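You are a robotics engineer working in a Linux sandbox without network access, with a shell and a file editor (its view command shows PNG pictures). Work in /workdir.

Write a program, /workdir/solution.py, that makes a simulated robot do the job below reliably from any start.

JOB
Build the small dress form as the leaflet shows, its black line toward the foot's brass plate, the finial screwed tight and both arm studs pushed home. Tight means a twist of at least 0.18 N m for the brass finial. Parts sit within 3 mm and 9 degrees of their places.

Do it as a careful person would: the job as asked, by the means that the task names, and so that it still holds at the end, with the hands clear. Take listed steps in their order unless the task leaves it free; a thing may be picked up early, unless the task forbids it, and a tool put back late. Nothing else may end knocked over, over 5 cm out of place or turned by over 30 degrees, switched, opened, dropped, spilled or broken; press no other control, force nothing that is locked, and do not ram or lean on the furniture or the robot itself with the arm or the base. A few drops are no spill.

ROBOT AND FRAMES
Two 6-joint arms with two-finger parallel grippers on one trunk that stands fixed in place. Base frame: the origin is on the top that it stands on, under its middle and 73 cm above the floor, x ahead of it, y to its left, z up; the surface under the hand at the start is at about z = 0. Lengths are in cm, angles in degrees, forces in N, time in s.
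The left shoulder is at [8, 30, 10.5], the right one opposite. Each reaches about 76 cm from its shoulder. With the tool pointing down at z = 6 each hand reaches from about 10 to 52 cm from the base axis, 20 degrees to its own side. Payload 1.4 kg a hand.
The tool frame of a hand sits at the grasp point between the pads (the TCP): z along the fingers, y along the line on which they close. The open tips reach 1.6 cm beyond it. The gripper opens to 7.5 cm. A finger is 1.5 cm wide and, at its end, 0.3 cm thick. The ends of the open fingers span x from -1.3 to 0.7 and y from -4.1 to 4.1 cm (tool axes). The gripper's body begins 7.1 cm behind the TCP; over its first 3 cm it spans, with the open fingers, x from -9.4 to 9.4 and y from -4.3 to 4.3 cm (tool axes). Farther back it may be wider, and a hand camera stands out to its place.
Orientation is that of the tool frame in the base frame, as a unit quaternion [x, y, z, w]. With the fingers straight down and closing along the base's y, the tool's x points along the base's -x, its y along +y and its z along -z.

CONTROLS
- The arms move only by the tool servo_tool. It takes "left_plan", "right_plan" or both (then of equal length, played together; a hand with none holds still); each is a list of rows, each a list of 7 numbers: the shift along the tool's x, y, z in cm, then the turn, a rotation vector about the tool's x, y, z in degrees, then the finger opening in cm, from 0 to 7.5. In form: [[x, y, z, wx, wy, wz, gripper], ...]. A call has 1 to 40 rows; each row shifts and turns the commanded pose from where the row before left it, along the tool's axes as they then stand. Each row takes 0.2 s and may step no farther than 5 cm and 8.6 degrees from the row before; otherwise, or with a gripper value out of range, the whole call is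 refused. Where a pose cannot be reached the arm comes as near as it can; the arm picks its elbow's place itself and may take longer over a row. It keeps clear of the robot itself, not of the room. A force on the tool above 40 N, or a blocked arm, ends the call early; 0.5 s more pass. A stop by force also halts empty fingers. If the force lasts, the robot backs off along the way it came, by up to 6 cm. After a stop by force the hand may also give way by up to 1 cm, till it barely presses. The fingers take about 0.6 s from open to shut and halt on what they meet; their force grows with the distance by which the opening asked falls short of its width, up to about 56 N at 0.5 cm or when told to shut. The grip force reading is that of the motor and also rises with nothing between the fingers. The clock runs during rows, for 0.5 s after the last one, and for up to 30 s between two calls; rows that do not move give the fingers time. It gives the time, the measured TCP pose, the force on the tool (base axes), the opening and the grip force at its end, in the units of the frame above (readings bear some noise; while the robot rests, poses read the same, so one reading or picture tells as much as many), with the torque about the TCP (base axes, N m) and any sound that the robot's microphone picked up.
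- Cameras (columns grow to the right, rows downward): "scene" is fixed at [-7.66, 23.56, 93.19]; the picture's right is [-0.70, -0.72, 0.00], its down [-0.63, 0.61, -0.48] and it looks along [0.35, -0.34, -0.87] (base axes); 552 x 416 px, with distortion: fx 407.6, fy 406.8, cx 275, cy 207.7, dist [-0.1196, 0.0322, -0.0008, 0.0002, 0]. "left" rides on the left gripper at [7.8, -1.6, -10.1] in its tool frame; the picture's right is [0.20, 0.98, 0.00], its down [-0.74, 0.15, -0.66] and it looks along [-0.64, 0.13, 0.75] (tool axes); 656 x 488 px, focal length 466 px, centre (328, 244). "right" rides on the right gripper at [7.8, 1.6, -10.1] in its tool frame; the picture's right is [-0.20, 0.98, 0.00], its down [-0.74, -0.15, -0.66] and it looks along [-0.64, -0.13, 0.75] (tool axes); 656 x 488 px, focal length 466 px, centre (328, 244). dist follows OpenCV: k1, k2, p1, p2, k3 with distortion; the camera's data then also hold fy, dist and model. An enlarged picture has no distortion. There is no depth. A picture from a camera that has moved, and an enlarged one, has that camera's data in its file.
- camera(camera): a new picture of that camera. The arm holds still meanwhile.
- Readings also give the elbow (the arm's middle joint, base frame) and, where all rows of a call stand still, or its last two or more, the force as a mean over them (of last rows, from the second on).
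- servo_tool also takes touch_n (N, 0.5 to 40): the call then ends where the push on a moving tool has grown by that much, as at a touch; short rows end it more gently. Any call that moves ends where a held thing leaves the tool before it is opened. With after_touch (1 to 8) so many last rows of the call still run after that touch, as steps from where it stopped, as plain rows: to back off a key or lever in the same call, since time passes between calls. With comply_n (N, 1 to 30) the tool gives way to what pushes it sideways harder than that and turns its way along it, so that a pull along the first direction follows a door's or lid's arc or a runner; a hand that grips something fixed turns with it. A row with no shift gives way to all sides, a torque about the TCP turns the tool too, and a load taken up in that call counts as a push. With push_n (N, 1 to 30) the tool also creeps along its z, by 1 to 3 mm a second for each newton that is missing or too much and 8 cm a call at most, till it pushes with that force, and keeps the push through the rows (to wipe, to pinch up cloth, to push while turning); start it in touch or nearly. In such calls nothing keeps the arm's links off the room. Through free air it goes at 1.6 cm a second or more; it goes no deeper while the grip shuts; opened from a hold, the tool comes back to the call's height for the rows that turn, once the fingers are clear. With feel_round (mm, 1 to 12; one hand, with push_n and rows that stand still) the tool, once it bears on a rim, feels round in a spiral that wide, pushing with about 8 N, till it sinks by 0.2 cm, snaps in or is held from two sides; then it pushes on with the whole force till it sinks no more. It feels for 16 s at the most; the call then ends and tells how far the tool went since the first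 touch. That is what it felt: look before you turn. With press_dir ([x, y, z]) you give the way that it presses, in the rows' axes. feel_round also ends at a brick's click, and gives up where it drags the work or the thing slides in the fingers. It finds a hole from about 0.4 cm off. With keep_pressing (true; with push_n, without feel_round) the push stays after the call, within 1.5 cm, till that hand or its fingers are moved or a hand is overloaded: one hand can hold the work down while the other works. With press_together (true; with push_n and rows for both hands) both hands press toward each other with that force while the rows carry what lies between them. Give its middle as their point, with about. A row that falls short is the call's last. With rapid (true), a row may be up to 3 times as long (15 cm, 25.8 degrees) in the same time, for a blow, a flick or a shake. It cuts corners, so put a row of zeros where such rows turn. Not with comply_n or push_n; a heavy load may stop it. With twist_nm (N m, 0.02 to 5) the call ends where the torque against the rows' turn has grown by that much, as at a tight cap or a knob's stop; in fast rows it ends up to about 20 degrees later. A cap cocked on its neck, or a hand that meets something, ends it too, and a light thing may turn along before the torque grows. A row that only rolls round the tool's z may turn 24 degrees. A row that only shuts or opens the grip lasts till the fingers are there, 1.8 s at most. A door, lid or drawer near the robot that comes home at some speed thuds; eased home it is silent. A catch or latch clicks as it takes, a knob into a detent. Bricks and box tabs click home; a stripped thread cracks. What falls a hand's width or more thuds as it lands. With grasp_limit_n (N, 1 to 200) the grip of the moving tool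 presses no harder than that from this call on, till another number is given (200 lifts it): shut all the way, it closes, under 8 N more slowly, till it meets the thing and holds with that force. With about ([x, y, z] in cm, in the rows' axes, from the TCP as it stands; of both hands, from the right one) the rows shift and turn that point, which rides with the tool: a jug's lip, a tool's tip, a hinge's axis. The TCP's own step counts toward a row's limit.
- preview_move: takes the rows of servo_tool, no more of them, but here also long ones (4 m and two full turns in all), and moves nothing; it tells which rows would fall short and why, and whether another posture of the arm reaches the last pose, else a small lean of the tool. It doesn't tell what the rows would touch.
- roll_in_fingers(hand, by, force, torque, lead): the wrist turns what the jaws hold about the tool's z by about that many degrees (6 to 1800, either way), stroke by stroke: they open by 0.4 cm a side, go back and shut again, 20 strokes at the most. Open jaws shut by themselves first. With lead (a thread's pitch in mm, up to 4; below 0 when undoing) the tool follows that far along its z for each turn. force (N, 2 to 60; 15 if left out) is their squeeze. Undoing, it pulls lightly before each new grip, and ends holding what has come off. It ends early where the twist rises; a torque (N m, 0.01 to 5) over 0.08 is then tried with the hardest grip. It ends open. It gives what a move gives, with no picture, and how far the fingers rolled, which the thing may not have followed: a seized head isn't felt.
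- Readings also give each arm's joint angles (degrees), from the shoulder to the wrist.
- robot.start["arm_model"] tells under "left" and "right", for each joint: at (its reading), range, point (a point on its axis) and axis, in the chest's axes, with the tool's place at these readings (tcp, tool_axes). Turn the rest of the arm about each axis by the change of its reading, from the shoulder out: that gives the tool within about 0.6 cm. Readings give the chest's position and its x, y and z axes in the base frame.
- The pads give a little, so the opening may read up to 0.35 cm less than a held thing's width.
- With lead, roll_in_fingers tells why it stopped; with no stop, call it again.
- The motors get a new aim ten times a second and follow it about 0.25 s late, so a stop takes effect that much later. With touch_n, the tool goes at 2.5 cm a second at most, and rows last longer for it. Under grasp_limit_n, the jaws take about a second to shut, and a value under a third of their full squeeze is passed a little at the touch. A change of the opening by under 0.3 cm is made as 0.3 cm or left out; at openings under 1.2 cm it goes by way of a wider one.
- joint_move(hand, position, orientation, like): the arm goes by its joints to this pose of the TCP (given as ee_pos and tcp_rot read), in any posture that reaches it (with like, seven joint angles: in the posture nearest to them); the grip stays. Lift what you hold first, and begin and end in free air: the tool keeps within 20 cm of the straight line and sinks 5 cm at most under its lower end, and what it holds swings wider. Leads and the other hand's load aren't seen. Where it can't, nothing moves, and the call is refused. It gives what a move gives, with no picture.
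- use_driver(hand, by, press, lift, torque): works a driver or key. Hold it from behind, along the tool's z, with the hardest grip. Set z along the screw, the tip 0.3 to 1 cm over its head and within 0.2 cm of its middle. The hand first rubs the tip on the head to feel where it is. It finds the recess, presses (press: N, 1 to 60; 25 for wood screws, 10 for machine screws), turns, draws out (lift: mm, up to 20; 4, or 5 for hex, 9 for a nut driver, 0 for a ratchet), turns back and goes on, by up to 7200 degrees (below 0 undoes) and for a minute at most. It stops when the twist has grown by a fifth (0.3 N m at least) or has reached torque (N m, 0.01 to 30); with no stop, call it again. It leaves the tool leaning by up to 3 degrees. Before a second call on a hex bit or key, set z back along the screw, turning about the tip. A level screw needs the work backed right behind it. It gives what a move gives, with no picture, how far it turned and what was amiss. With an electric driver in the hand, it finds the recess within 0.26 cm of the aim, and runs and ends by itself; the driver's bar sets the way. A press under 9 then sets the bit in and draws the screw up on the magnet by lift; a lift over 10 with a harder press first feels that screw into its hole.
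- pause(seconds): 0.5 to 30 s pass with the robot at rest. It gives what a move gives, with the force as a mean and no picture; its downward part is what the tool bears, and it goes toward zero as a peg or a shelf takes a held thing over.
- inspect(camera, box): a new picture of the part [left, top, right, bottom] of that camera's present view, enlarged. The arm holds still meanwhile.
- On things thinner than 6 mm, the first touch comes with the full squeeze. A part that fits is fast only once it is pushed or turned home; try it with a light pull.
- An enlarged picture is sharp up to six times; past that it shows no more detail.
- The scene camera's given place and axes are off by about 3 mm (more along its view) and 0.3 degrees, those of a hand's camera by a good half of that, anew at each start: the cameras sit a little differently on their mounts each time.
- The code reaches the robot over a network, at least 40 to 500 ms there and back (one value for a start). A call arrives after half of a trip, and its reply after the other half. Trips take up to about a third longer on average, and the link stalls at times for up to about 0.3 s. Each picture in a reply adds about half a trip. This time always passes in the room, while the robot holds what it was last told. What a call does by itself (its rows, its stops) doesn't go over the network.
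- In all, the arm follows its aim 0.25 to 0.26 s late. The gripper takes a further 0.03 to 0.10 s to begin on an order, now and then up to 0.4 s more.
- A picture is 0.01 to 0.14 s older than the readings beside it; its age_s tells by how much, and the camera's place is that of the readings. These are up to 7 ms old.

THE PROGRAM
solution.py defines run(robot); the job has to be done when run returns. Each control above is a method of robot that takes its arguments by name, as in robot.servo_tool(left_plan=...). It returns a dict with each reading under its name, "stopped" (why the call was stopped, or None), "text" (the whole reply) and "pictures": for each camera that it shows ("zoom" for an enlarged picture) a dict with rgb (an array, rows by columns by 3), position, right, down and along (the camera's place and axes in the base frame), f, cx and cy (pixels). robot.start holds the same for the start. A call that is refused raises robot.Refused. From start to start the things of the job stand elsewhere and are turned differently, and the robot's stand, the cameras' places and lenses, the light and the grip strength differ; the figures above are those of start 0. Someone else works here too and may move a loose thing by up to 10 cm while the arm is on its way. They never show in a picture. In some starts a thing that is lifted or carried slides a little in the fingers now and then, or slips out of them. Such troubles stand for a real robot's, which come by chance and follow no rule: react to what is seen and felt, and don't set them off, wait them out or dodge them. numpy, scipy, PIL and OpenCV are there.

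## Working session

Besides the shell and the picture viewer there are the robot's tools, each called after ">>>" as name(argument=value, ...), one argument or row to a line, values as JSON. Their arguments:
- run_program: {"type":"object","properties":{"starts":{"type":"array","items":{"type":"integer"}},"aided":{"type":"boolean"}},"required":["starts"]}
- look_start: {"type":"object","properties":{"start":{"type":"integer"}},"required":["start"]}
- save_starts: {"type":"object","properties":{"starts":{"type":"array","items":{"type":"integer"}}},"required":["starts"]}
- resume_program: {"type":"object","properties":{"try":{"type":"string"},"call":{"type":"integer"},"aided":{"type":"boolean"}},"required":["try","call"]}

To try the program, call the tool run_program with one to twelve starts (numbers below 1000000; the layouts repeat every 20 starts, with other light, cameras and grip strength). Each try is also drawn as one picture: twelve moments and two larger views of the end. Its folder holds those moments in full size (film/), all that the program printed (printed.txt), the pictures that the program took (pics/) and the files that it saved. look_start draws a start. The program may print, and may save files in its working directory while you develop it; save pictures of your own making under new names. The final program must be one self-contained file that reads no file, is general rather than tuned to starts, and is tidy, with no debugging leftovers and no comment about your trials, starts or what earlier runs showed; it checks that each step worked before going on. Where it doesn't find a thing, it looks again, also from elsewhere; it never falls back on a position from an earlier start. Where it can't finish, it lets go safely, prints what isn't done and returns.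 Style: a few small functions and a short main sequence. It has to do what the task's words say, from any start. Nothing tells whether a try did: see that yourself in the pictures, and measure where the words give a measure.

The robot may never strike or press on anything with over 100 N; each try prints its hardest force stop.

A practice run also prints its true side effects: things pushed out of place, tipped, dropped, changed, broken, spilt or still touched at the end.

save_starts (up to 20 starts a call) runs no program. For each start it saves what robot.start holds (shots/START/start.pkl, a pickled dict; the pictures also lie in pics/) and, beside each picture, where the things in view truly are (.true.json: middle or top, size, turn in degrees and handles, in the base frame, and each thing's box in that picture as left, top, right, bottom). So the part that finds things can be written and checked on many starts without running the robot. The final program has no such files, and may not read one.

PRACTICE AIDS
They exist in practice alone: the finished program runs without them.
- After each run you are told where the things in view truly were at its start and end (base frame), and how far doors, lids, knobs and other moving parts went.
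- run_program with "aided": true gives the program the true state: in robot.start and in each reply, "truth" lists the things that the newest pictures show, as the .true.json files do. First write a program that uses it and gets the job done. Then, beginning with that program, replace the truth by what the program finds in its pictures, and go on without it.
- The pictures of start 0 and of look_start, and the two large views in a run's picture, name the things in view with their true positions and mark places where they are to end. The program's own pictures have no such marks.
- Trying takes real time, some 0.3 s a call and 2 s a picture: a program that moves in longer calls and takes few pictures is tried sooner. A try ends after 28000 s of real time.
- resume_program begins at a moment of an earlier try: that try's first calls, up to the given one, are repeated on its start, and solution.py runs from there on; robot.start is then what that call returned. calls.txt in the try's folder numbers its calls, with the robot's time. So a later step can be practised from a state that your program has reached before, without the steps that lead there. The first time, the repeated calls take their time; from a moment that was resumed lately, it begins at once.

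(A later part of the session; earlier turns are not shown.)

```bash
cd /workdir && cat src/kin.py src/shapes.py src/arm.py
```

```text
from collections import namedtuple
from copy import copy
from functools import cached_property, partial

import cv2
import numpy as np
from scipy.linalg import block_diag
from scipy.optimize import least_squares
from scipy.spatial.distance import cdist
from scipy.spatial.transform import Rotation

BASE = {"left": np.array([6.0, 30.0, 10.5]), "right": np.array([6.0, -30.0, 10.5])}
UPPER, FORE, FORE_BEND, WRIST = 26.4, np.hypot(24.5, 6.0), np.degrees(np.arctan2(6.0, 24.5)), 7.4
TOOL = np.array([4.4, 0.0, 16.63])
Q_LOW = np.array([-148.0, -88, 2, -88, -88, -118])
Q_HIGH = np.array([148.0, 118, 175, 88, 88, 118])


def rot(axis, degrees):
    """Rotation matrices about x (0), y (1) or z (2); degrees may be an array."""
    a = np.radians(degrees)
    m = np.zeros(np.shape(a) + (3, 3))
    i, j = (axis + 1) % 3, (axis + 2) % 3
    m[..., axis, axis] = 1
    m[..., i, i] = m[..., j, j] = np.cos(a)
    m[..., j, i] = np.sin(a)
    m[..., i, j] = -np.sin(a)
    return m


def pose(position=(0, 0, 0), rotation=np.eye(3)):
    shape = np.broadcast_shapes(np.shape(position)[:-1], np.shape(rotation)[:-2])
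    m = np.zeros(shape + (4, 4))
    m[..., :3, :3], m[..., :3, 3], m[..., 3, 3] = rotation, position, 1
    return m


def inv(m):
    return np.linalg.inv(m)


def unit(vector):
    return vector / np.linalg.norm(vector)


def rotvec(rotation):
    return Rotation.from_matrix(rotation[..., :3, :3]).as_rotvec(degrees=True)


def turn(vector):
    return Rotation.from_rotvec(vector, degrees=True).as_matrix()


def apply(frames, points):
    return np.asarray(points, float) @ np.swapaxes(frames[..., :3, :3], -1, -2) + frames[..., None, :3, 3]


def between(a, b, shares):
    step = inv(a) @ b
    shares = np.asarray(shares)[:, None]
    return a @ pose(step[:3, 3] * shares, turn(rotvec(step) * shares))


def gap(a, b):
    step = inv(a) @ b
    return np.linalg.norm(step[..., :3, 3], axis=-1), np.linalg.norm(rotvec(step), axis=-1)


def heading_of(frame):
    return np.degrees(np.arctan2(frame[..., 1, 0], frame[..., 0, 0]))


def wrap(degrees, period=360):
    return (degrees + period / 2) % period - period / 2


def chain(hand, q):
    """Shoulder, elbow, wrist and hand joint places and the tool pose for joint angles q."""
    q = np.asarray(q, float)
    r = rot(2, q[..., 0])
    shoulder = BASE[hand] + r @ [2.0, 0, 0]
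    r = r @ rot(1, q[..., 1])
    elbow = shoulder + r @ [0, 0, UPPER]
    r = r @ rot(1, q[..., 2])
    wrist = elbow + r @ [-6.0, 0, 24.5]
    r = r @ rot(1, q[..., 3])
    root = wrist + r @ [0, 0, WRIST]
    r = r @ rot(0, q[..., 4]) @ rot(2, q[..., 5])
    return shoulder, elbow, wrist, root, pose(root + r @ TOOL, r)


def forward(hand, q):
    return chain(hand, q)[4]


def inverse(hand, tool):
    """Joint angles for tool poses, and their room to the nearest limit in degrees."""
    r = tool[..., :3, :3]
    root = tool[..., :3, 3] - r @ TOOL - BASE[hand]
    yaw = np.degrees(np.arctan2(root[..., 1], root[..., 0]))
    r = rot(2, -yaw) @ r
    side = np.degrees(np.arcsin(np.clip(-r[..., 1, 2], -1, 1)))
    pitch = np.arctan2(r[..., 0, 2], r[..., 2, 2])
    pitch = (pitch + np.pi / 4) % (2 * np.pi) - np.pi / 4
    roll = np.degrees(np.arctan2(r[..., 1, 0], r[..., 1, 1]))
    out = np.hypot(root[..., 0], root[..., 1]) - 2.0 - WRIST * np.sin(pitch)
    up = root[..., 2] - WRIST * np.cos(pitch)
    cosine = (out**2 + up**2 - UPPER**2 - FORE**2) / (2 * UPPER * FORE)
    bend = np.arccos(np.clip(cosine, -1, 1))
    shoulder = np.degrees(np.arctan2(out, up) - np.arctan2(FORE * np.sin(bend), UPPER + FORE * np.cos(bend)))
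    elbow = np.degrees(bend) + FORE_BEND
    q = np.stack([yaw, shoulder, elbow, np.degrees(pitch) - shoulder - elbow, side, roll], -1)
    room = np.minimum(q - Q_LOW, Q_HIGH - q).min(-1)
    return q, np.minimum(room, (0.95 - cosine) * 100)


def jacobian(hand, q, point=None):
    """Motion of a point on the tool (m) and the tool's turn (rad) for each radian of each joint."""
    tool, moved = forward(hand, q), forward(hand, q + 0.01 * np.eye(6))
    point = np.r_[tool[:3, 3] if point is None else point, 1]
    step = moved @ inv(tool)
    return np.c_[(step @ point - point)[:, :3] / 100, np.radians(rotvec(step))].T / np.radians(0.01)


# ---------------------------------------------------------------- shapes

SQUARE, OVAL = 200, 2.33
SLOT, BORE = (0.75, 0.55, SQUARE), (0.9, 0.9, 2)
# The body of the form: height, half length, depth to the front (the black line, at -y) and to the back.
BODY = [(0, 4.26, 2.6, 3.0), (1.5, 4.36, 2.7, 3.1), (2.7, 4.23, 2.66, 2.94), (3.6, 4.0, 2.6, 2.7),
        (5.2, 3.33, 2.29, 2.15), (6.0, 3.0, 2.0, 1.95), (6.8, 3.12, 2.18, 2.05), (7.8, 3.33, 2.37, 2.15),
        (8.8, 3.6, 2.68, 2.33), (9.6, 3.75, 2.95, 2.42), (10.1, 3.86, 3.28, 2.45), (10.6, 3.97, 3.1, 2.42),
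        (11.4, 4.2, 2.7, 2.4), (13.0, 4.64, 2.03, 2.22), (13.9, 4.43, 1.66, 1.85), (14.4, 3.34, 1.5, 1.6),
        (14.8, 1.68, 1.4, 1.4)]


def ring(z, a, b, power, back=None):
    angle = np.linspace(0, 2 * np.pi, 48, endpoint=False)
    x, y = np.cos(angle), np.sin(angle)
    radius = (np.abs(x)**power + np.abs(y)**power)**(-1 / power)
    return np.c_[a * radius * x, np.where(y > 0, back or b, b) * radius * y, np.full(48, z)]


def solid(rings, hole=None):
    """Rings of points from bottom to top, closed at the ends or by a hole down their middle."""
    ends = [ring(r[0, 2], *hole) if hole else ring(0, 0.001, 0.001, 2) + r.mean(0) for r in (rings[-1], rings[0])]
    return np.array([*rings, *ends])


def box(x, y, a, b, low, high, *hole):
    return solid([ring(z, a, b, SQUARE) for z in (low, high)], *hole)[:, 6::12] + [x, y, 0]


def turned(profile, *hole):
    return solid([ring(z, radius, radius, 2) for z, radius in profile], *hole)


def section(low, high, ends=9.0):
    """The slice of the body between two heights, cut flat at its ends."""
    return solid([ring(z - low, a, front, OVAL, back).clip([-ends, -9, -9], [ends, 9, 9])
                  for z, a, front, back in BODY if low <= z <= high], SLOT)


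class Mesh:
    """Triangles, and the edges that can show in a picture with the normals of the faces beside them."""

    def __init__(self, solids):
        self.count = min(200 + 200 * len(solids), 1500)
        triangles, edges = [], []
        for a in solids:
            b, d = np.roll(a, -1, 1), np.roll(a, -1, 0)
            c = np.roll(b, -1, 0)
            normal = np.cross(c - a, d - b)
            normal /= np.linalg.norm(normal, axis=-1, keepdims=True) + 1e-12
            triangles += [np.stack(corners, 2).reshape(-1, 3, 3) for corners in ((a, b, c), (a, c, d))]
            edges += [np.stack([a, end, normal, np.roll(normal, 1, k)], 2).reshape(-1, 4, 3)
                      for k, end in enumerate((b, d))]
        self.triangles, self.edges = np.concatenate(triangles), np.concatenate(edges)
        self.sharp = (self.edges[:, 2] * self.edges[:, 3]).sum(1) < 0.8

    def hides(self, eye, points):
        corners = self.triangles - eye
        sides = np.cross(np.roll(corners, -1, 1), corners)
        volume = (sides[:, 0] * corners[:, 2]).sum(1)
        weights = (sides[volume > 1e-6] / volume[volume > 1e-6, None, None]).astype("f4")
        rays = (points - eye).astype("f4")
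        a, b, c = (weights[:, k] @ rays.T for k in range(3))
        return ((a > 0) & (b > 0) & (c > 0) & (a + b + c > 1 + 0.2 / np.linalg.norm(rays, axis=1))).any(0)

    def outline(self, eye, count):
        """Points on the edges that are seen from the eye, and the edges' directions."""
        start, end = self.edges[:, 0], self.edges[:, 1]
        facing = (self.edges[:, 2:] @ (eye - start)[..., None])[..., 0] > 0
        shown = np.where(self.sharp, facing.any(1), facing[:, 0] != facing[:, 1])
        start, along = start[shown], (end - start)[shown]
        length = np.linalg.norm(np.cross(along, start - eye), axis=1) / ((start + along / 2 - eye)**2).sum(1)
        total = np.r_[0, np.cumsum(length)]
        at = np.interp((np.arange(count) + 0.5) / count * total[-1], total, np.arange(len(total)))
        points, along = start[at.astype(int)] + (at % 1)[:, None] * along[at.astype(int)], along[at.astype(int)]
        seen = ~self.hides(eye, points)
        return points[seen], along[seen]


def sideways(heading, out, y, z, droop=0):
    return pose([0, y, 0], rot(2, heading)) @ pose([out, 0, z], rot(1, 90 + droop))


# Where things sit: the stud holes in the shoulder, the parts in the holder and the parts on the foot.
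STUD_HOLES = [sideways(heading, 4, 0, 1.28) for heading in (0, 180)]
RACKED = {"column": pose([0, 3, 0.85]), "stud 1": sideways(0, 2.05, -3.8, 3.97, 3),
          "stud 2": sideways(180, 2.05, -3.8, 3.97, 3)}
SEATS = {"column": 1.4, "stem": 3.8, "hem plate": 7.6, "hip": 8.4, "waist": 12.0, "rib": 15.2, "bust": 17.2,
         "shoulder": 19.8, "neck": 23.2, "neck plate": 24.9, "finial": 25.7}
SHAPES = {
    "foot": [turned([(0, 6.75), (1.1, 6.75), (1.4, 5.9)]), box(0, 0, 1.7, 1.5, 1.4, 3.35, SLOT),
             box(0, -4.0, 2.2, 1.0, 1.4, 1.44)],
    "holder": [box(0, 0, 5, 6, 0, 0.6), box(0, 3, 1.7, 1.5, 0.6, 2.8, SLOT), box(0, -3.8, 2, 1, 0.6, 5)],
    "column": [box(0, 0, 0.7, 0.5, 0, 2), turned([(2, 1.4), (2.4, 1.4)]), box(0, 0, 0.7, 0.5, 2.4, 24),
               turned([(24, 0.3), (25.1, 0.3), (25.3, 0.17)])],
    "stem": [turned([(0, 1.65), (0.58, 1.65), (0.83, 1.4), (1.5, 1.67), (1.9, 1.67), (3, 1.34), (3.27, 1.65),
                     (3.8, 1.65)], BORE)],
    "hem plate": [solid([ring(z, 4.34, 2.86, OVAL) for z in (0, 0.8)], SLOT)],
    "hip": [section(0, 3.6)],
    "waist": [section(3.6, 6.8)],
    "rib": [section(6.8, 8.8)],
    "bust": [section(8.8, 11.4, 4)],
    "shoulder": [section(11.4, 14.8, 4), *(apply(hole, turned([(0, 0.4), (0.01, 0.4)])) for hole in STUD_HOLES)],
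    "neck": [turned([(0, 1.45), (1.7, 1.36)], BORE)],
    "neck plate": [turned([(0, 1.73), (0.8, 1.73)], BORE)],
    "finial": [turned([(0, 1.23), (0.28, 1.23), (0.7, 0.78), (1.3, 1.32), (2.08, 1.32), (2.3, 1.13), (2.7, 0.34)])],
    "stud": [turned([(0, 1.03), (1.05, 1.03), (1.2, 0.8)]), turned([(-1.6, 0.35), (0, 0.35)])],
}
SHAPES["leaflet"] = [box(0, 15.25, 21, 15.25, -0.3, 0) @ rot(0, 60).T + [0, -9.6, 0.15]]
SHAPES["stud 1"] = SHAPES["stud 2"] = SHAPES["stud"]
MESHES = {name: Mesh(solids) for name, solids in SHAPES.items()}


def finger_solids(opening):
    levels = ((-7.1, 0.67, -7.3, 2.65), (-4.78, 0.73, -5.17, 2.11), (-1.35, 0.74, -2.72, 0.67),
              (0.27, 0.67, -1.59, 0.43), (1.49, 0.63, -0.45, 0.25))
    rings = [np.repeat([(front, thick, z), (back, min(thick, 0.3), z), (back, 0, z), (front, 0, z)], 12, 0)
             for z, front, back, thick in levels]
    finger = solid(rings)[:, 6::12] + [0, opening / 2, 0]
    return [finger, finger[:, ::-1] * [1, -1, 1]]


def joined(places):
    return Mesh([apply(place, part) for name, place in places.items() for part in SHAPES[name]])


def near_sight_lines(eye, points, middles, radii):
    """For each ball and point, whether the ball meets the line from the eye to the point."""
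    length = np.linalg.norm(points - eye, axis=1)
    along = (middles - eye) @ (points - eye).T / length
    spare = np.square(radii) - ((middles - eye)**2).sum(1)
    return (along - along.clip(0, length))**2 - along**2 < spare[:, None]


def behind_things(places, eye, points, skip):
    hidden = np.zeros(len(points), bool)
    for name, place in places.items():
        corners = MESHES[name].edges[:, 0]
        middle = apply(place, (corners.min(0) + corners.max(0)) / 2)
        near = near_sight_lines(eye, points, middle, np.linalg.norm(np.ptp(corners, axis=0)) / 2)[0]
        if name not in skip and near.any():
            hidden[near] |= MESHES[name].hides(apply(inv(place), eye)[0], apply(inv(place), points[near]))
    return hidden


# ---------------------------------------------------------------- free space

# Upright blocks that bound each thing: middle x, y, half length, half width, corner radius, bottom, top.
BLOCKS = {
    "foot": [(0, 0, 6.8, 6.8, 6.8, 0, 1.4), (0, 0, 1.7, 1.5, 0, 0, 3.4)],
    "column": [(0, 0, 0.7, 0.5, 0, 0, 25.3), (0, 0, 1.4, 1.4, 1.4, 2, 2.4)],
    "holder": [(0, 0, 5, 6, 0, 0, 0.6), (0, 3, 1.7, 1.5, 0, 0, 2.9), (0, -3.8, 2, 1, 0, 0, 5)],
    "stem": [(0, 0, 1.65, 1.65, 1.65, 0, 3.8)],
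    "hem plate": [(0, 0, 4.4, 2.9, 2.7, 0, 0.8)],
    "hip": [(0, 0.2, 4.35, 2.9, 2.7, 0, 3.6)],
    "waist": [(0, 0, 4, 2.65, 2.5, 0, 3.2)],
    "rib": [(0, -0.2, 3.6, 2.5, 2.4, 0, 2)],
    "bust": [(0, -0.4, 4, 2.85, 2.5, 0, 2.6)],
    "shoulder": [(0, 0, 4, 2.55, 2.3, 0, 2.4), (0, 0, 2.5, 1.7, 1.6, 0, 3.4)],
    "neck": [(0, 0, 1.45, 1.45, 1.45, 0, 1.7)],
    "neck plate": [(0, 0, 1.7, 1.7, 1.7, 0, 0.8)],
    "finial": [(0, 0, 1.35, 1.35, 1.35, 0, 2.7)],
    "stud 1": [(0, 0, 1.05, 1.05, 1.05, 0, 1.25), (0, 0, 0.35, 0.35, 0.35, -1.55, 0)],
    "stud 2": [(0, 0, 1.05, 1.05, 1.05, 0, 1.25), (0, 0, 0.35, 0.35, 0.35, -1.55, 0)],
}
ROBOT_BLOCKS = [(0, 0, 5.5, 5.5, 5.5, 0, 14), (-8, 0, 10, 3.5, 3.5, 0, 90),
                (6, 30, 5, 5, 5, 0, 15), (6, -30, 5, 5, 5, 0, 15),
                (6, 30, 3.8, 10, 0, 0, 0.6), (6, -30, 3.8, 10, 0, 0, 0.6)]
# Balls that fill a finger (y from its pad outward) and the gripper's body: x, y, z, radius.
FINGER_BALLS = np.array([
    (-0.1, 0.1, 1.0, 0.6), (-0.1, 0.1, 0, 0.7), (-1.2, 0.1, 0, 0.6), (-0.2, 0.2, -1.4, 0.8), (-2.1, 0.2, -1.4, 0.7),
    (-0.4, 0.6, -3, 1.0), (-3.0, 0.6, -3, 1.0), (-0.7, 1.2, -5.3, 1.4), (-3, 1.2, -5.3, 1.4), (-5.5, 1.2, -5.3, 1.4),
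    (-8.2, 1.2, -6.6, 1.5), (-0.7, 1.2, -8, 1.5), (-4.4, 1.2, -8, 1.5), (-8.2, 1.2, -8.5, 1.5)])
BODY_BALLS = np.array([(x, y, -8.8, 1.8) for x in (-1, -4.4, -7.8) for y in (-2.8, 0, 2.8)] + [(-4.4, 0, -12.5, 3.4)])
TRAVEL_ROOM = 2.0
RANDOM = np.random.default_rng(0)


def hand_balls(hand, opening):
    side = 1 if hand == "right" else -1
    finger = FINGER_BALLS + [0, opening / 2, 0, 0]
    stalk = np.linspace((-1, 0.4 * side, -12.6, 0.8), (7, 1.6 * side, -11.4, 0.8), 5)
    return np.vstack([finger, finger * [1, -1, 1, 1], BODY_BALLS, stalk, [(8.7, 1.8 * side, -11.1, 1.8)]])


def thing_balls(name):
    balls = []
    for x, y, a, b, corner, low, high in BLOCKS[name]:
        radius = min(b, (high - low) / 2)
        angle = np.linspace(0, 2 * np.pi, 1 if a - radius < 0.3 else int(6 + 2 * a), endpoint=False)
        for z in np.linspace(low + radius, high - radius, int((high - low) / 2) + 1):
            balls += [(x + (a - radius) * np.cos(t), y + (b - radius) * np.sin(t), z, radius) for t in angle]
    return np.array(balls)


def link_balls(hand, q):
    """Middles of the balls that fill an arm's links; the first four are the upper arm's."""
    shoulder, elbow, wrist, root, _ = chain(hand, q)
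    plane = rot(2, q[..., 0])
    knee = elbow + plane @ rot(1, q[..., 1:3].sum(-1)) @ [-6.0, 0, 3]
    motor = root + plane @ rot(1, q[..., 1:4].sum(-1)) @ [-5.5, 0, 0]
    upper = [shoulder + (elbow - shoulder) * t for t in (0.2, 0.45, 0.7, 1)]
    fore = [knee + (wrist - knee) * t for t in (0, 0.25, 0.5, 0.75, 1)]
    return np.stack(upper + fore + [root, motor], -2), np.array([4, 4, 4.5, 5.5, 6, 6, 6, 6, 6, 5, 5])


def block_distance(points, block):
    x, y, a, b, corner, low, high = block
    dx, dy = np.abs(points[..., 0] - x) - a + corner, np.abs(points[..., 1] - y) - b + corner
    flat = np.hypot(np.maximum(dx, 0), np.maximum(dy, 0)) + np.minimum(np.maximum(dx, dy), 0) - corner
    dz = np.maximum(points[..., 2] - high, low - points[..., 2])
    return np.hypot(np.maximum(flat, 0), np.maximum(dz, 0)) + np.minimum(np.maximum(flat, dz), 0)


def leaflet_distance(points):
    """Distance from the leaning leaflet and from the wall behind it."""
    y, z = points[..., 1], points[..., 2]
    board = np.maximum(block_distance(points, (0, 0, 21, 9.7, 0, 0, 26.5)), 0.495 * z - 0.869 * (y + 9.7))
    return np.minimum(board, 14 - y)


def free_space(places, points, skip=()):
    """Distance of points from the robot's fixed parts and from the things at their places."""
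    room = np.min([block_distance(points, block) for block in ROBOT_BLOCKS], 0)
    for name, place in places.items():
        if name not in skip:
            local = (points - place[:3, 3]) @ place[:3, :3]
            near = [leaflet_distance(local)] if name == "leaflet" else [block_distance(local, b) for b in BLOCKS[name]]
            room = np.minimum(room, np.min(near, 0))
    return room


# ---------------------------------------------------------------- arms

class Trouble(Exception):
    """A step did not work out."""


class OutOfReach(Trouble):
    """A move was not begun because the arm could not follow it."""


def tool_pose(position, heading, tilt, lean=0.0):
    """The tool with its fingers swung up from straight down by tilt, toward heading."""
    return pose(position, rot(2, heading) @ rot(0, lean) @ rot(1, 180 - np.asarray(tilt)))


class Arm:
    """One arm, moved in true tool poses. Its joints are springs, so a force is asked for as a bend of them."""

    GAINS = np.array([80.0, 80, 80, 10, 10, 10])
    FRICTION = np.array([0.7, 1.1, 1.5, 1.5, 1.4, 0.9])

    def __init__(self, robot, hand, places):
        self.robot, self.hand, self.places = robot, hand, places
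        self.other = None
        self.reply = robot.start
        self.opening = self.width
        self.errors, self.hazards = np.zeros(9), []
        self.given_mount = self.mount = None
        self.held, self.hold, self.weight = None, None, 0.0
        self.bias, self.force = np.zeros(6), np.zeros(6)
        self.command = self.read
        self.posture = self.q

    @property
    def read(self):
        turned = Rotation.from_quat(self.reply[self.hand + "_tcp_rot"]).as_matrix()
        return pose(self.reply[self.hand + "_ee_pos"], turned)

    @property
    def q(self):
        return inverse(self.hand, self.read)[0]

    @property
    def tool(self):
        return self.tool_at(self.q)

    @property
    def aim(self):
        return self.tool_at(self.posture)

    @property
    def width(self):
        return self.reply[self.hand + "_grip_width"]

    def joints(self, tools):
        q, reach = inverse(self.hand, pose(-self.errors[6:]) @ tools)
        q = q - self.errors[:6]
        return q, np.minimum(reach, np.minimum(q - Q_LOW, Q_HIGH - q).min(-1))

    def tool_at(self, q, errors=None):
        """The true tool pose for joint readings; errors are the joints' zero errors and a shift of the base."""
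        errors = self.errors if errors is None else errors
        return pose(errors[6:]) @ forward(self.hand, q + errors[:6])

    def hides(self, eye, points, q=None):
        middles, radii = self.balls(self.q if q is None else q)
        return near_sight_lines(eye, points, middles, radii + 0.7).any(0)

    def screen(self):
        """A test for the sight lines that the hand and its load block as they stand now."""
        hand = Mesh([*finger_solids(self.width - 0.15), box(-4.3, 0, 5.2, 4.5, -15, -7)])
        load, local = {self.held: self.hold} if self.held else {}, inv(self.tool)

        def blocked(eye, points, skip):
            eye, points = apply(local, eye)[0], apply(local, points)
            return hand.hides(eye, points) | behind_things(load, eye, points, skip)

        return blocked

    def look(self):
        """A view through the hand's camera, with the joint readings that it was taken at."""
        view = View(self.robot.camera(camera=self.hand)["pictures"][self.hand])
        if self.mount is None:
            self.given_mount = self.mount = inv(self.read) @ view.camera
        view.q = inverse(self.hand, view.camera @ inv(self.given_mount))[0]
        view.camera = self.tool_at(view.q) @ self.mount
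        screens = self.screen(), self.other.screen(), partial(behind_things, self.places)
        view.blocked = lambda *sight: np.any([screen(*sight) for screen in screens], 0)
        return view

    def balls(self, q, opening=None):
        """Middles and radii of balls that fill the links, the hand and its load."""
        balls = hand_balls(self.hand, self.width if opening is None else opening)
        if self.held:
            load = thing_balls(self.held)
            balls = np.vstack([balls, np.c_[apply(self.hold, load[:, :3]), load[:, 3]]])
        links, radii = link_balls(self.hand, q)
        middles = np.concatenate([links + self.errors[6:], apply(self.tool_at(q), balls[:, :3])], -2)
        return middles, np.r_[radii, balls[:, 3]]

    def room(self, q, opening=None, skip=(), low=False, alone=False):
        """Least gap to anything for each posture; low lets the fingertips and the load reach the table."""
        points, radii = self.balls(q, opening)
        room = (free_space(self.places, points[:, 2:], skip) - radii[2:]).min(1)
        height = points[..., 2] - radii
        for x, y, top in self.hazards:
            room = np.minimum(room, (block_distance(points[:, 3:], (x, y, 3, 3, 0, 0, top)) - radii[3:]).min(1))
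        if low:
            height = height + 3.0 * (apply(inv(self.tool_at(q)), points)[..., 2] > -4.5)
        own = np.linalg.norm(points[:, 11:, None] - points[:, None, :4], axis=-1) - radii[11:, None] - radii[:4]
        room = np.min([room, height.min(1), own.min((1, 2))], 0)
        if alone:
            return room
        others, sizes = self.other.balls(self.other.q)
        apart = cdist(points.reshape(-1, 3), others).reshape(len(q), -1, len(others)) - sizes
        return np.minimum(room, (apart.min(2) - radii).min(1) - 1.0)

    def fits(self, tools, room=0.5, spare=5.0, **how):
        """Which of the tool poses are in reach and clear of everything."""
        q, reach = self.joints(tools)
        good = reach > spare
        if good.any():
            good[good] = self.room(q[good], **how) > room
        return good

    def anchor(self):
        """Make the robot's commanded pose known again by sending it to where the arm stands."""
        self.posture = np.clip(self.q, Q_LOW + 1, Q_HIGH - 1)
        self.command = forward(self.hand, self.posture)
        quaternion = Rotation.from_matrix(self.command[:3, :3]).as_quat()
        try:
            self.reply = self.robot.joint_move(hand=self.hand, position=self.command[:3, 3].tolist(),
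                                               orientation=quaternion.tolist())
        except self.robot.Refused:
            self.command = self.read
        self.bias, self.force = np.zeros(6), np.zeros(6)

    def rows(self, commands):
        rows, last = [], self.command
        for command in commands:
            shift, angle = gap(last, command)
            count = int(max(shift / 4.9, angle / 8.4)) + 1
            for step in between(last, command, np.arange(1, count + 1) / count):
                row = inv(last) @ step
                rows.append(([*row[:3, 3].tolist(), *rotvec(row).tolist(), float(self.opening)], step))
                last = step
        return rows

    def play(self, commands, **options):
        rows = self.rows(commands)
        for first in range(0, len(rows), 40):
            plan, ends = zip(*rows[first:first + 40])
            plan = {self.hand + "_plan": list(plan)}
            preview = self.robot.preview_move(**plan)["text"]
            if "short" in preview:
                dev_log("PREVIEW", preview)  #dev
                self.anchor()
                raise OutOfReach(f"the {self.hand} arm cannot go that way")
            self.reply = self.other.reply = self.robot.servo_tool(**plan, **options)
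            self.command = pose(ends[-1][:3, 3], turn(rotvec(ends[-1])))
            dev_reply(self)  #dev
            stopped, short = self.reply["stopped"], "short" in self.reply["text"]
            if stopped or short:
                self.anchor()
            if stopped or short and len(rows) > 1:
                raise Trouble(f"{self.hand} arm: {stopped or 'a move fell short'}")

    def bent(self, q, force):
        """The command that holds the arm at q while the tool bears its load and gives this force."""
        torque = jacobian(self.hand, q).T @ (force + [0, 0, self.weight, 0, 0, 0])
        return forward(self.hand, np.clip(q + self.bias + np.degrees(torque / self.GAINS), Q_LOW + 1, Q_HIGH - 1))

    def course(self, legs):
        commands = []
        for tool, force, count in legs:
            force = np.r_[force, np.zeros(6)][:6]
            shift, angle = gap(self.aim, tool)
            shares = np.linspace(0, 1, max(count, int(shift / 2.5) + 1, int(angle / 6) + 1) + 1)[1:]
            q, reach = self.joints(between(self.aim, tool, shares))
            if reach.min() < -3:
                raise OutOfReach(f"the {self.hand} arm cannot reach along that line")
            commands += [self.bent(a, self.force + (force - self.force) * s) for a, s in zip(q, shares)]
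            self.posture, self.force = q[-1], force
        return commands

    def go(self, *legs):
        """Move along straight legs, each a tool pose, the force to give there and the least number of rows."""
        self.play(self.course(legs))

    def settle(self, before, tool, within=0.12, tries=4):
        """Come in to a pose until the readings agree. Each joint comes from one side, so that its friction repeats."""
        self.go((before, 0, 3))
        q = self.joints(tool)[0]
        away = self.posture - q + np.sign(self.posture - q) * self.FRICTION
        self.posture = q
        for attempt in range(tries):
            if attempt:
                self.trim()
            self.play([self.bent(q + share * away, self.force) for share in (0.7, 1, 1, 0.7, 0.45, 0.25, 0.1, 0)])
            shift, angle = gap(tool, self.tool)
            dev_log("   settle", shift, angle, quiet=True)  #dev
            if shift < within and angle < 7 * within:
                return

    def trim(self):
        """Add to later commands what the joints have lagged behind this one."""
        self.bias = np.clip(self.bias + self.posture - self.q, -5, 5)

    def jaws(self, opening, force=200.0):
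        if 0 < opening == self.opening:
            return
        self.opening = min(opening, 7.5)
        self.play([self.command], grasp_limit_n=force)

    def passable(self, a, b, ends, upright):
        q = np.linspace(a, b, int(np.abs(a - b).max() / 2.5) + 2)
        if self.held and (self.tool_at(q) @ self.hold @ np.r_[upright[0], 0])[:, 2].min() < upright[1]:
            return False
        need = np.min([room - 0.2 + 0.06 * np.abs(q - end).max(1) for end, room in ends], 0)
        need = np.minimum(need, TRAVEL_ROOM)
        return all((self.room(q[k::4]) > need[k::4]).all() for k in (1, 3, 2, 0) if k < len(q))

    def route(self, goal, direct):
        """Postures that lead clear of everything from here to the goal, by two random trees."""
        start = self.posture
        ends = list(zip((start, goal), self.room(np.array([start, goal]))))
        upright = None
        if self.held:
            up = (self.aim @ self.hold)[2, :3]
            last = (self.tool_at(goal) @ self.hold)[2, :3] @ up
            upright = up, min(last - 0.05, 0.97 if self.weight > 5 else 0.8)
        if direct and self.passable(start, goal, ends, upright):
            return [start, goal]
        trees = [[start]], [[goal]]
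        for attempt in range(60):
            q = start + (goal - start) * RANDOM.uniform(-0.2, 1.2, (30, 1)).clip(0, 1)
            jolt = RANDOM.normal(size=(30, 6)) * [15, 20, 20, 10, 5, 8] * min(0.6 + attempt / 12, 2.5)
            jolt[:, 3] -= jolt[:, 1] + jolt[:, 2]
            q = np.clip(q + jolt, Q_LOW + [4, 4, 36, 4, 12, 4], Q_HIGH - [4, 4, 4, 4, 12, 4])
            q = q[(self.room(q) > TRAVEL_ROOM) & (np.abs(self.joints(self.tool_at(q))[0] - q).max(1) < 1)]
            for node in q[:8]:
                paths = []
                for tree in trees:
                    near = [tree[0]] + sorted(tree[1:], key=lambda path: np.linalg.norm(path[-1] - node))[:2]
                    path = next((p for p in near if self.passable(p[-1], node, ends, upright)), None)
                    if path:
                        tree.append(path + [node])
                        paths.append(path)
                if len(paths) == 2:
                    return paths[0] + [node] + paths[1][::-1]
        raise Trouble(f"no free way for the {self.hand} arm")

    def travel(self, tool, tries=3):
        """Go to a tool pose round whatever is in the way."""
        way = self.route(self.joints(tool)[0], tries == 3)
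        self.bias, self.force = np.zeros(6), np.zeros(6)
        commands = []
        for a, b in zip(way, way[1:]):
            poses = forward(self.hand, np.linspace(a, b, 11))
            shift, angle = gap(poses[:-1], poses[1:])
            count = int(10 * max(shift.max() / 4.2, angle.max() / 7.5) * (1.4 if self.held else 1)) + 3
            pace = np.minimum(np.minimum(np.arange(1, count + 1), np.arange(count, 0, -1)), 3)
            commands += [self.bent(a + (b - a) * s, self.force) for s in np.cumsum(pace) / pace.sum()]
        self.posture = way[-1]
        try:
            self.play(commands + commands[-1:])
        except OutOfReach:
            dev_log("way", np.array(way))  #dev
            if tries == 1:
                raise
            self.travel(tool, tries - 1)
```

```bash
cd /workdir && cat src/see.py src/world.py src/find.py src/calib.py
```

```text
# ---------------------------------------------------------------- seeing

FAINT = 0.015
Fit = namedtuple("Fit", "pose score seen")


class View:
    """A picture, its camera's pose and what stands in its way."""

    def __init__(self, picture, blocked=None):
        axes = Rotation.from_matrix(np.c_[picture["right"], picture["down"], picture["along"]]).as_matrix()
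        self.camera = pose(picture["position"], axes)
        self.rgb, self.blocked = picture["rgb"], blocked
        self.f, self.centre = picture["f"], np.array([picture["cx"], picture["cy"]]) - 0.5
        self.bend = picture.get("dist", (0, 0))

    @property
    def eye(self):
        return self.camera[:3, 3]

    def project(self, points):
        local = (points - self.eye) @ self.camera[:3, :3]
        flat = local[..., :2] / np.maximum(local[..., 2:], 0.1)
        square = np.minimum((flat**2).sum(-1, keepdims=True), 1.5)
        return self.centre + self.f * flat * (1 + self.bend[0] * square + self.bend[1] * square**2)

    def on_level(self, pixels, z):
        rays = np.c_[(pixels - self.centre) / self.f, np.ones(len(pixels))] @ self.camera[:3, :3].T
        return self.eye + rays * (z - self.eye[2]) / np.minimum(rays[:, 2:], -1e-3)

    def scale(self, point):
        """Pixels per cm at a point."""
        return self.f / max((point - self.eye) @ self.camera[:3, 2], 1)

    def frames(self, points, margin=3):
        pixels = self.project(points)
        return ((pixels > margin) & (pixels < np.array(self.rgb.shape[1::-1]) - 1 - margin)).all(-1)

    def shows(self, points, skip=()):
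        seen = self.frames(points)
        if seen.any():
            seen[seen] = sample(self.rgb, self.project(points[seen])).any(1)
        if self.blocked and seen.any():
            seen[seen] = ~self.blocked(self.eye, points[seen], skip)
        return seen


def sample(image, pixels):
    pixels = np.asarray(pixels, "f4")
    found = cv2.remap(image, pixels.reshape(len(pixels), -1, 2), None, cv2.INTER_LINEAR, borderMode=cv2.BORDER_CONSTANT)
    return found.reshape(pixels.shape[:-1] + image.shape[2:])


class Edges:
    """Colour gradients of a view round some points, at about a given number of pixels per cm."""

    def __init__(self, view, points, reach, detail):
        native = view.scale(points.mean(0))
        pixels, size = view.project(points), np.array(view.rgb.shape[1::-1])
        self.corner = np.clip(pixels.min(0) - reach * native, 0, size - 40).astype(int)
        far = np.clip(pixels.max(0) + reach * native, self.corner + 40, size).astype(int)
        self.view, self.zoom, self.scale = view, min(detail / native, 1.0), min(detail, native)
        patch = view.rgb[self.corner[1]:far[1], self.corner[0]:far[0]].astype("f4")
        patch = cv2.GaussianBlur(cv2.resize(patch, None, fx=self.zoom, fy=self.zoom, interpolation=cv2.INTER_AREA), (0, 0), 1)
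        level = cv2.GaussianBlur(patch.mean(2), (0, 0), 4)[..., None] + 30
        patch = patch @ np.array([[0.33, 1, -0.7], [0.33, 0, 1.4], [0.33, -1, -0.7]], "f4")
        self.dx, self.dy = (cv2.Sobel(patch, -1, k, 1 - k) / 8 / level for k in (1, 0))

    def project(self, points):
        return (self.view.project(points) - self.corner + 0.5) * self.zoom - 0.5

    def normals(self, points, along):
        step = self.project(points + 0.01 * along) - self.project(points)
        return step[:, ::-1] * [1, -1] / (np.linalg.norm(step, axis=1, keepdims=True) + 1e-12)

    @staticmethod
    def across(dx, dy, nx, ny):
        """The part of the gradient that runs clearly along a normal."""
        return np.maximum(np.linalg.norm(dx * nx + dy * ny, axis=-1) - np.linalg.norm(dx * ny - dy * nx, axis=-1), 0)

    @cached_property
    def by_direction(self):
        maps = [self.across(self.dx, self.dy, np.cos(a), np.sin(a)).astype("f4") for a in np.arange(12) * np.pi / 12]
        maps = [m / (m + FAINT) for m in maps]
        return np.array([m - 0.7 * cv2.blur(m, (11, 11)) for m in maps])

    def slide(self, points, along, reach):
        """The shift in the picture that lays an outline best on the edges, with its score."""
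        r = int(reach * self.scale) + 1
        maps = np.pad(self.by_direction, ((0, 0), (r, r), (r, r)))
        normals = self.normals(points, along)
        directions = np.round(np.arctan2(normals[:, 1], normals[:, 0]) * 12 / np.pi).astype(int) % 12
        pixels = np.clip(self.project(points).round(), 0, np.array(self.dx.shape[1::-1]) - 1).astype(int)
        score = sum(maps[k, y:y + 2 * r + 1, x:x + 2 * r + 1] for k, (x, y) in zip(directions, pixels)) / len(points)
        shifts = np.mgrid[-r:r + 1, -r:r + 1][::-1].reshape(2, -1).T
        score = score.ravel() * (1 - 0.1 * (shifts**2).sum(1) / r**2)
        return score.max(), shifts[score.argmax()]

    def nearest(self, pixels, normals, width):
        """For each outline point, how far along its normal the likeliest edge lies (cm) and how clear that is."""
        steps = np.arange(-int(4 * width * self.scale) - 4, int(4 * width * self.scale) + 5) / 2
        at = pixels[:, None] + steps[:, None] * normals[:, None]
        slope = self.across(sample(self.dx, at), sample(self.dy, at), *normals.T[..., None, None])
        before, here, after = slope[:, :-2], slope[:, 1:-1], slope[:, 2:]
        offset = (steps[1:-1] + 0.25 * (after - before) / np.maximum(2 * here - before - after, 1e-9)) / self.scale
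        clear = here / (here + FAINT) * (here > np.maximum(before, after)) * np.exp(-0.5 * (offset / width)**2)
        best = np.arange(len(pixels)), clear.argmax(1)
        return offset[best].clip(-1, 1), clear[best]


def nudge(place, pivot, step):
    """A pose shifted by step[:3] and turned by step[3:] about a point."""
    return pose(pivot + step[:3], turn(step[3:])) @ pose(-pivot) @ place


def visible_outline(view, mesh, place, skip, density=1.0):
    points, along = mesh.outline(apply(inv(place), view.eye)[0], int(density * mesh.count))
    points, along = apply(place, points), along @ place[:3, :3].T
    seen = view.shows(points, skip)
    return points[seen], along[seen], seen.sum() / max(len(seen), 1)


def search(view, mesh, guesses, reach, spread, skip=(), pivot=None, detail=12):
    """Slide each guessed pose over the picture; returns (score, pose) for each, best first."""
    outlines = [(guess, *visible_outline(view, mesh, guess, skip, 0.6)[:2]) for guess in guesses]
    outlines = [outline for outline in outlines if len(outline[1]) >= 15]
    if not outlines:
        return []
    edges, found = Edges(view, np.vstack([outline[1] for outline in outlines]), reach + 0.5, detail), []
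    for guess, points, along in outlines:
        score, shift = edges.slide(points, along, reach)
        middle = points.mean(0)
        about = middle if pivot is None else pivot
        moved = [apply(nudge(np.eye(4), about, step), middle)[0] for step in 0.01 * np.diag(spread)]
        moves = (edges.project(np.array(moved)) - edges.project(middle)).T / 0.01
        found.append((score, nudge(guess, about, np.linalg.pinv(moves) @ shift * spread)))
    return sorted(found, key=lambda item: -item[0])


def refine(views, mesh, guess, spread, skip=()):
    """Pull a pose onto the pictures' edges; spread is how far off it may be (cm and degrees, base axes)."""
    spread, state, pivot, place = np.array(spread, float), np.zeros(6), None, guess
    for detail, widths in ((12, (0.25, 0.2, 0.15, 0.1)), (30, (0.1, 0.07, 0.05)), (45, (0.04, 0.04, 0.04))):
        sights = []
        for view in views:
            points, along, seen = visible_outline(view, mesh, place, skip)
            if len(points) >= 15:
                edges = Edges(view, points, 1, detail)
                sights.append((edges, apply(inv(place), points), edges.normals(points, along), seen))
                pivot = points.mean(0) if pivot is None else pivot
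        if not sights:
            return Fit(guess, 0.0, 0.0)
        for width in widths:
            places = np.array([nudge(guess, pivot, s * spread) for s in state + 0.01 * np.eye(7, 6, -1)])
            stiffness, pull, scores = np.eye(6), -state, []
            for edges, local, normals, _ in sights:
                pixels = edges.project(apply(places, local))
                moves = ((pixels[1:] - pixels[0]) * normals).sum(-1).T / 0.01 / edges.scale
                offset, clear = edges.nearest(pixels[0], normals, max(width, 0.7 / edges.scale))
                weighed = moves.T * clear**2 * 60 / len(clear) / width**2
                stiffness, pull = stiffness + weighed @ moves, pull + weighed @ offset
                scores.append(clear)
            state = state + np.linalg.solve(stiffness, pull)
        place = nudge(guess, pivot, state * spread)
    return Fit(place, np.concatenate(scores).mean(), max(sight[3] for sight in sights))


def fit(views, mesh, guesses, reach, spread, skip=(), **how):
    starts = search(views[0], mesh, guesses, reach, spread, skip, **how)
    fits = [refine(views, mesh, start, spread, skip) for score, start in starts[:3] if score > 0.75 * starts[0][0]]
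    return max(fits, key=lambda found: found.score, default=Fit(guesses[0], 0.0, 0.0))


# ---------------------------------------------------------------- the work cell

MAST = np.array([(-0.3 * max(z - 8, 0), 0, z, 5.5 if z < 9 else 3) for z in range(2, 66, 3)])
TABLE_CELLS = np.array([(x, y, 1.0) for x in range(2, 69, 6) for y in range(-66, 67, 6)
                        if 7 < np.hypot(x - 6, abs(y) - 30) < 64 and np.hypot(x, y) > 6])


class Cell:
    """The robot's arms, its scene camera and where the things are believed to be."""

    def __init__(self, robot):
        self.robot, self.places = robot, {}
        self.left, self.right = self.arms = [Arm(robot, hand, self.places) for hand in ("left", "right")]
        self.left.other, self.right.other = self.right, self.left
        self.scene = View(robot.camera(camera="scene")["pictures"]["scene"], self.blocked)

    def blocked(self, eye, points, skip):
        hidden = near_sight_lines(eye, points, MAST[:, :3], MAST[:, 3]).any(0)
        return hidden | self.left.hides(eye, points) | self.right.hides(eye, points) | behind_things(
            self.places, eye, points, skip)

    def overview(self, points, zoom=5):
        """One large scene picture, put together from enlarged tiles round the points at one exposure."""
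        wide = View(self.robot.camera(camera="scene")["pictures"]["scene"], self.blocked)
        size, view = np.array(wide.rgb.shape[1::-1]), copy(wide)
        view.f, view.centre, view.bend = zoom * view.f, 0.56 * zoom * size, (0, 0)
        view.rgb = np.zeros((*(2 * view.centre[::-1]).astype(int), 3), np.uint8)
        around = (points[:, None] + [(x, y, z) for x in (-6, 6) for y in (-6, 6) for z in (-1, 3)]).reshape(-1, 3)
        for tile in np.unique(wide.project(around[wide.frames(around)]) // (size / zoom), axis=0):
            corners = np.clip([tile * size / zoom - 9, (tile + 1) * size / zoom + 9], 0, size).astype(int)
            part = View(self.robot.inspect(camera="scene", box=corners.ravel().tolist())["pictures"]["zoom"])
            pixels = RANDOM.uniform(0.1, 0.9, (2000, 2)) * size
            before = sample(wide.rgb, wide.project(part.on_level(pixels, 0)))
            gain = np.median((before + 1.0) / (sample(part.rgb, pixels) + 1.0), 0)
            ratio = view.f / part.f
            cv2.warpAffine((part.rgb * gain).clip(0, 255).astype(np.uint8),
                           np.c_[ratio * np.eye(2), view.centre - ratio * part.centre],
                           view.rgb.shape[1::-1], view.rgb, borderMode=cv2.BORDER_TRANSPARENT)
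        return view


def rise(arm):
    """Straight up from the start pose with narrow fingers, as tall things may stand close by."""
    arm.opening, start, azimuth = 1.0, arm.aim, arm.posture[0]
    pivot, tilts, legs = apply(start, [0.6, 0, -8])[0], np.arange(0, 60, 0.5), []
    for height in range(2, 21, 2):
        swings = rot(2, azimuth) @ rot(1, -tilts) @ rot(2, -azimuth)
        tools = pose(pivot + [0, 0, height], swings) @ pose(-pivot) @ start
        legs.append((tools[np.argmax(arm.joints(tools)[1] > 2)], 0, 1))
    arm.go(*legs)


def stand_aside(arm, eye, points):
    """Take a high posture that hides few of the points from the eye."""
    outward = 1 if arm.hand == "left" else -1
    postures = np.array([(outward * yaw, *bends, 0, 0) for yaw in range(0, 136, 15)
                         for bends in ((-72, 150, 5), (-45, 105, 15), (-20, 110, 60), (20, 70, 70), (45, 75, 0))], float)
    postures = postures[arm.room(postures) > 3]
    hidden = [arm.hides(eye, points, q).sum() + np.abs(q - arm.posture).max() / 100 for q in postures]
    if hidden:
        arm.travel(arm.tool_at(postures[np.argmin(hidden)]))


def rest(arm):
    """Fold an arm back, out of the other one's way."""
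    outward = 1 if arm.hand == "left" else -1
    postures = np.array([(outward * yaw, -50, 120, 10, 0, 0) for yaw in (25, 45, 5, 70, -10, 100, 125)], float)
    posture = postures[np.argmax(arm.room(postures, alone=True) > 4)]
    if np.abs(posture - arm.posture).max() > 5:
        arm.travel(arm.tool_at(posture))


# ---------------------------------------------------------------- finding things

SLICES = ("hem plate", "hip", "waist", "rib", "bust", "shoulder")
LINED = SLICES[1:]
ROUND = ("stem", "neck", "neck plate", "finial")
STUDS = ("stud 1", "stud 2")
# Lightness, warmth and greenness against the table's.
TINTS = {"foot": (-0.6, 0.3, 0), "holder": (-0.1, 0.25, 0), "stem": (-0.8, 0.63, -0.06), "neck": (-0.05, 0.25, 0),
         "hem plate": (-0.4, 0.75, -0.03), "neck plate": (-0.6, 0.68, 0), "finial": (-0.45, 1.0, 0.32),
         **dict.fromkeys(LINED, (0.05, 0.55, 0.05))}
TINT_SPREAD = np.array([0.3, 0.17, 0.065])
DIM_EDGED = ("foot", "holder", "stem", "finial")
ON_TABLE = (3, 3, 0.2, 0.6, 0.6, 12)


def tint(rgb):
    return np.log(rgb + 5.0) @ np.array([[1 / 3, 1, -0.5], [1 / 3, 0, 1], [1 / 3, -1, -0.5]])


def table_tint(view):
    tints = tint(view.rgb[::8, ::8].reshape(-1, 3))
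    tints = tints[tints[:, 0] > 4]
    return np.median(tints[tints[:, 1] <= np.percentile(tints[:, 1], 4) + 0.13], 0)


def upright(position, heading):
    return pose(np.asarray(position) * [1, 1, 0], rot(2, heading))


def find_leaflet(view):
    """The leaflet is the bright face with print all over it."""
    grey = view.rgb.mean(2).astype("f4")
    paper = cv2.morphologyEx(grey, cv2.MORPH_CLOSE, np.ones((5, 5)))
    ink = np.argwhere((grey < 0.8 * paper) & (np.log(paper + 5) > table_tint(view)[0] + 0.25))[:, ::-1]
    ink = view.on_level(ink[::len(ink) // 1500 + 1], 13)
    ink = ink[view.shows(ink)]
    middle = ink[cdist(ink, ink).clip(0, 25).sum(1).argmin()]
    facing = np.degrees(np.arctan2(middle[1], middle[0])) - 90
    guesses = upright(middle, facing + np.arange(-75, 76, 3))
    for reach in (14, 3):
        guesses = [place for _, place in search(view, MESHES["leaflet"], guesses, reach, ON_TABLE, detail=2)]
    return fit([view], MESHES["leaflet"], guesses[:8], 1.5, ON_TABLE)


def blobs(view, known):
    """Middles and radii of the patches on the table that are not of its colour."""
    grid = np.moveaxis(np.mgrid[-6:76:0.4, -80:80:0.4, 1:2], 0, -1)[:, :, 0]
    colours = sample(view.rgb, view.project(grid))
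    warmth = tint(cv2.GaussianBlur(colours.astype("f4"), (0, 0), 0.8))[..., 1] - table_tint(view)[1]
    seen = view.shows(grid[::2, ::2].reshape(-1, 3)).reshape(grid[::2, ::2].shape[:2])
    seen = (cv2.resize(seen.astype("u1"), grid.shape[1::-1]) > 0) & colours.any(-1)
    table = cv2.morphologyEx((seen & (warmth < 0.13)).astype("u1"), cv2.MORPH_OPEN, np.ones((5, 5)))
    if not table.any():
        return []
    top = cv2.fillConvexPoly(0 * table, cv2.convexHull(cv2.findNonZero(table)), 1)
    other = cv2.morphologyEx(top & seen & (warmth > 0.15), cv2.MORPH_CLOSE, np.ones((5, 5)))
    depth = 0.4 * cv2.GaussianBlur(cv2.distanceTransform(other, cv2.DIST_L2, 5), (0, 0), 1)
    peaks = (depth > 0.6) & (depth == cv2.dilate(depth, np.ones((7, 7)))) & (free_space(known, grid) > 1)
    found = []
    for radius, *middle in sorted(np.c_[depth[peaks], grid[peaks]].tolist(), reverse=True):
        if all(np.linalg.norm(middle - before) > size + radius for before, size in found):
            found.append((np.array(middle), radius))
    return found


def tint_miss(view, name, place):
    """How far the colour inside a thing's outline is from what it should be, in spreads."""
    points = visible_outline(view, MESHES[name], place, (name,))[0]
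    colour = np.median(sample(view.rgb, view.project(0.8 * points + 0.2 * points.mean(0))), 0)
    return np.linalg.norm((tint(colour) - table_tint(view) - TINTS[name]) / TINT_SPREAD)


def line_vote(view, name, place):
    """1 if the black line shows where this pose has it, -1 if that side is bare, 0 if it cannot be seen."""
    front = SHAPES[name][0][:-2, 36]
    heights = np.linspace(0.25, front[-1, 2] - 0.25, 20)
    line = np.c_[0 * heights, np.interp(heights, front[:, 2], front[:, 1]), heights]
    sight = apply(inv(place), view.eye) - line
    normals = np.cross([1, 0, 0], np.gradient(line, axis=0))
    facing = (normals * sight).sum(1) / np.linalg.norm(normals, axis=1) / np.linalg.norm(sight, axis=1)
    line = line[(facing * view.scale(place[:3, 3]) > 4.5) & (facing > 0.2) & view.shows(apply(place, line), (name,))
                & ~MESHES[name].hides(sight[0] + line[0], line)]
    if len(line) < 7:
        return 0
    across = np.linspace(-0.8, 0.8, 33)
    band = apply(place, line[:, None] + np.c_[across, 0.05 * across**2, 0 * across])
    profile = sample(view.rgb, view.project(band)).mean((0, 2))
    dip = (1 - profile[7:-7] / (np.minimum(profile[:-14], profile[14:]) + 1)).max()
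    dev_options([(dip, Fit(0, len(line), 0))])  #dev
    return int(dip > 0.18) - int(dip < 0.06)


def identify(view, name, mesh, middle):
    """The best fit of a thing that stands near a point, turned any way."""
    guesses = upright(middle, [0] if name in ROUND else np.arange(0, 360, 12))
    starts = search(view, mesh, guesses, 1.5 + 0.6 * BLOCKS[name][0][3], ON_TABLE, (name,), detail=8)
    turns = pose(rotation=rot(2, [0] if name in ROUND else [-4, 0, 4]))
    guesses = [place @ by for _, place in starts[:3] for by in turns] or guesses
    found = fit([view], mesh, guesses, 0.7, ON_TABLE, (name,))
    if found.score < 0.3 or found.seen < 0.5:
        return found._replace(score=0.0)
    miss = max(tint_miss(view, name, found.pose) - 2, 0)
    return found._replace(score=found.score + 0.1 * ((name in DIM_EDGED) - miss + found.seen - 1))


def sightings(view, known, meshes):
    """For each patch on the table, the name and fit of the thing that explains it best."""
    found = []
    for middle, radius in blobs(view, known):
        options = {name: identify(view, name, meshes[name], middle) for name in TINTS
                   if 0.35 * BLOCKS[name][0][3] < radius < BLOCKS[name][0][3] + 2}
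        if options:
            found.append(max(options.items(), key=lambda option: option[1].score))
            dev_options(options.items())  #dev
    return found


# ---------------------------------------------------------------- calibration

ERROR_SPREAD = np.array([0.7, 0.7, 0.9, 2.5, 2.5, 2.5, 1.2, 0.8, 0.25])


def calibrate_mount(arm, views):
    """Where the camera really sits on the hand, from the open fingers in its pictures."""
    views = [copy(view) for view in views]
    for view in views:
        view.camera, view.blocked = arm.given_mount, lambda eye, points, skip: points[:, 2] < -5
    guesses = pose(np.outer([0, -0.3, 0.3, -0.6, 0.6], arm.given_mount[:3, 2]))
    fingers = fit(views, Mesh(finger_solids(arm.width)), guesses, 0.7, (0.25, 0.25, 0.25, 0.02, 0.02, 0.02))
    dev_log("mount", arm.hand, fingers.score, fingers.pose[:3, 3])  #dev
    if fingers.score > 0.35:
        arm.mount = inv(fingers.pose) @ arm.given_mount


def sight_misses(errors, arm, sights):
    misses = [errors / ERROR_SPREAD]
    for q, points, seen in sights:
        expected = apply(inv(arm.tool_at(q, errors) @ arm.mount), points)
        miss = (expected - seen * expected[:, 2:] / seen[:, 2:])[:, :2] / (0.1 + 0.005 * seen[:, 2:])
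        misses.append(miss.ravel() * np.sqrt(3 / len(points)))
    return np.concatenate(misses)


class Calibration:
    """Finds an arm's joint errors from hand pictures of the things at their known places."""

    def __init__(self, arm):
        self.arm, self.sights, self.doubt = arm, [], np.diag(ERROR_SPREAD**2)

    def add(self, view):
        arm = self.arm
        things = {name: place for name, place in arm.places.items() if name != "leaflet"}
        view.camera = arm.tool_at(view.q) @ arm.mount
        maybe = [arm.errors, *RANDOM.multivariate_normal(arm.errors, self.doubt, 10 if self.sights[1:] else 40)]
        guesses = [view.camera @ inv(arm.tool_at(view.q, errors) @ arm.mount) for errors in maybe]
        found = fit([view], joined(things), guesses, 3, (0.7, 0.7, 0.7, 2, 2, 2), tuple(things),
                    pivot=view.eye, detail=6)
        dev_log("sight", arm.hand, found.score, found.seen)  #dev
        points = visible_outline(view, joined(things), found.pose, tuple(things), 0.1)[0]
        if found.score < 0.38 or len(points) < 10:
            return
        sights = self.sights + [(view.q, apply(inv(found.pose), points), apply(inv(view.camera), points))]
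        solution = least_squares(sight_misses, arm.errors, args=(arm, sights))
        dev_log(" cost", solution.cost, solution.x)  #dev
        if solution.cost < 12 + 4 * len(sights):
            self.sights, arm.errors, self.doubt = sights, solution.x, inv(solution.jac.T @ solution.jac)


def viewpoints(arm, count=6000):
    """Tool poses, well clear of everything, from which the hand's camera looks at the table."""
    azimuth, out = RANDOM.uniform(-110, 110, count), RANDOM.uniform(12, 55, count)
    spots = (BASE[arm.hand] + rot(2, azimuth)[:, :, 0] * out[:, None]) * [1, 1, 0]
    spots[:, 2] = RANDOM.uniform(9, 28, count)
    tools = tool_pose(spots, azimuth + RANDOM.uniform(-115, 115, count), RANDOM.uniform(-35, 45, count))
    return tools[arm.fits(tools, room=3.5, opening=7.5)]


def in_frame(arm, tools, points, steep=0.0):
    """For each tool pose and point, whether the hand's camera has the point in the open part of its picture."""
    cameras = tools @ arm.mount
    x, y, z = np.moveaxis(apply(inv(cameras), points), -1, 0)
    above = (cameras[:, 2, 3:] - points[:, 2]) / np.sqrt(x**2 + y**2 + z**2)
    return (np.abs(x) < 0.55 * z) & (y > -0.42 * z) & (y < -0.08 * z) & (z < 60) & (above > steep)


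def calibrate(arm, wanted=6):
    arm.jaws(7.5)
    calibration, visited = Calibration(arm), [arm.q]
    calibrate_mount(arm, [arm.look()])
    tools = viewpoints(arm)
    things = np.array([place[:3, 3] for name, place in arm.places.items() if name in TINTS])
    counts = in_frame(arm, tools, things).sum(1)
    tools = tools[counts >= min(3, counts.max())]
    views, failed = [], []
    while len(calibration.sights) < wanted and len(views) < 2 * wanted + 2:
        tool = tools[cdist(arm.joints(tools)[0], visited).min(1).argsort()[int(0.93 * len(tools))]]
        visited.append(arm.joints(tool)[0])
        arm.travel(tool)
        views.append(arm.look())
        if len(views) == 2:
            calibrate_mount(arm, views)
        calibration.add(views[-1])
    if len(calibration.sights) < 3:
        raise Trouble(f"the {arm.hand} hand's camera does not make out the things on the table")
    dev_log("calibrated", arm.hand, len(views), arm.errors)  #dev
```

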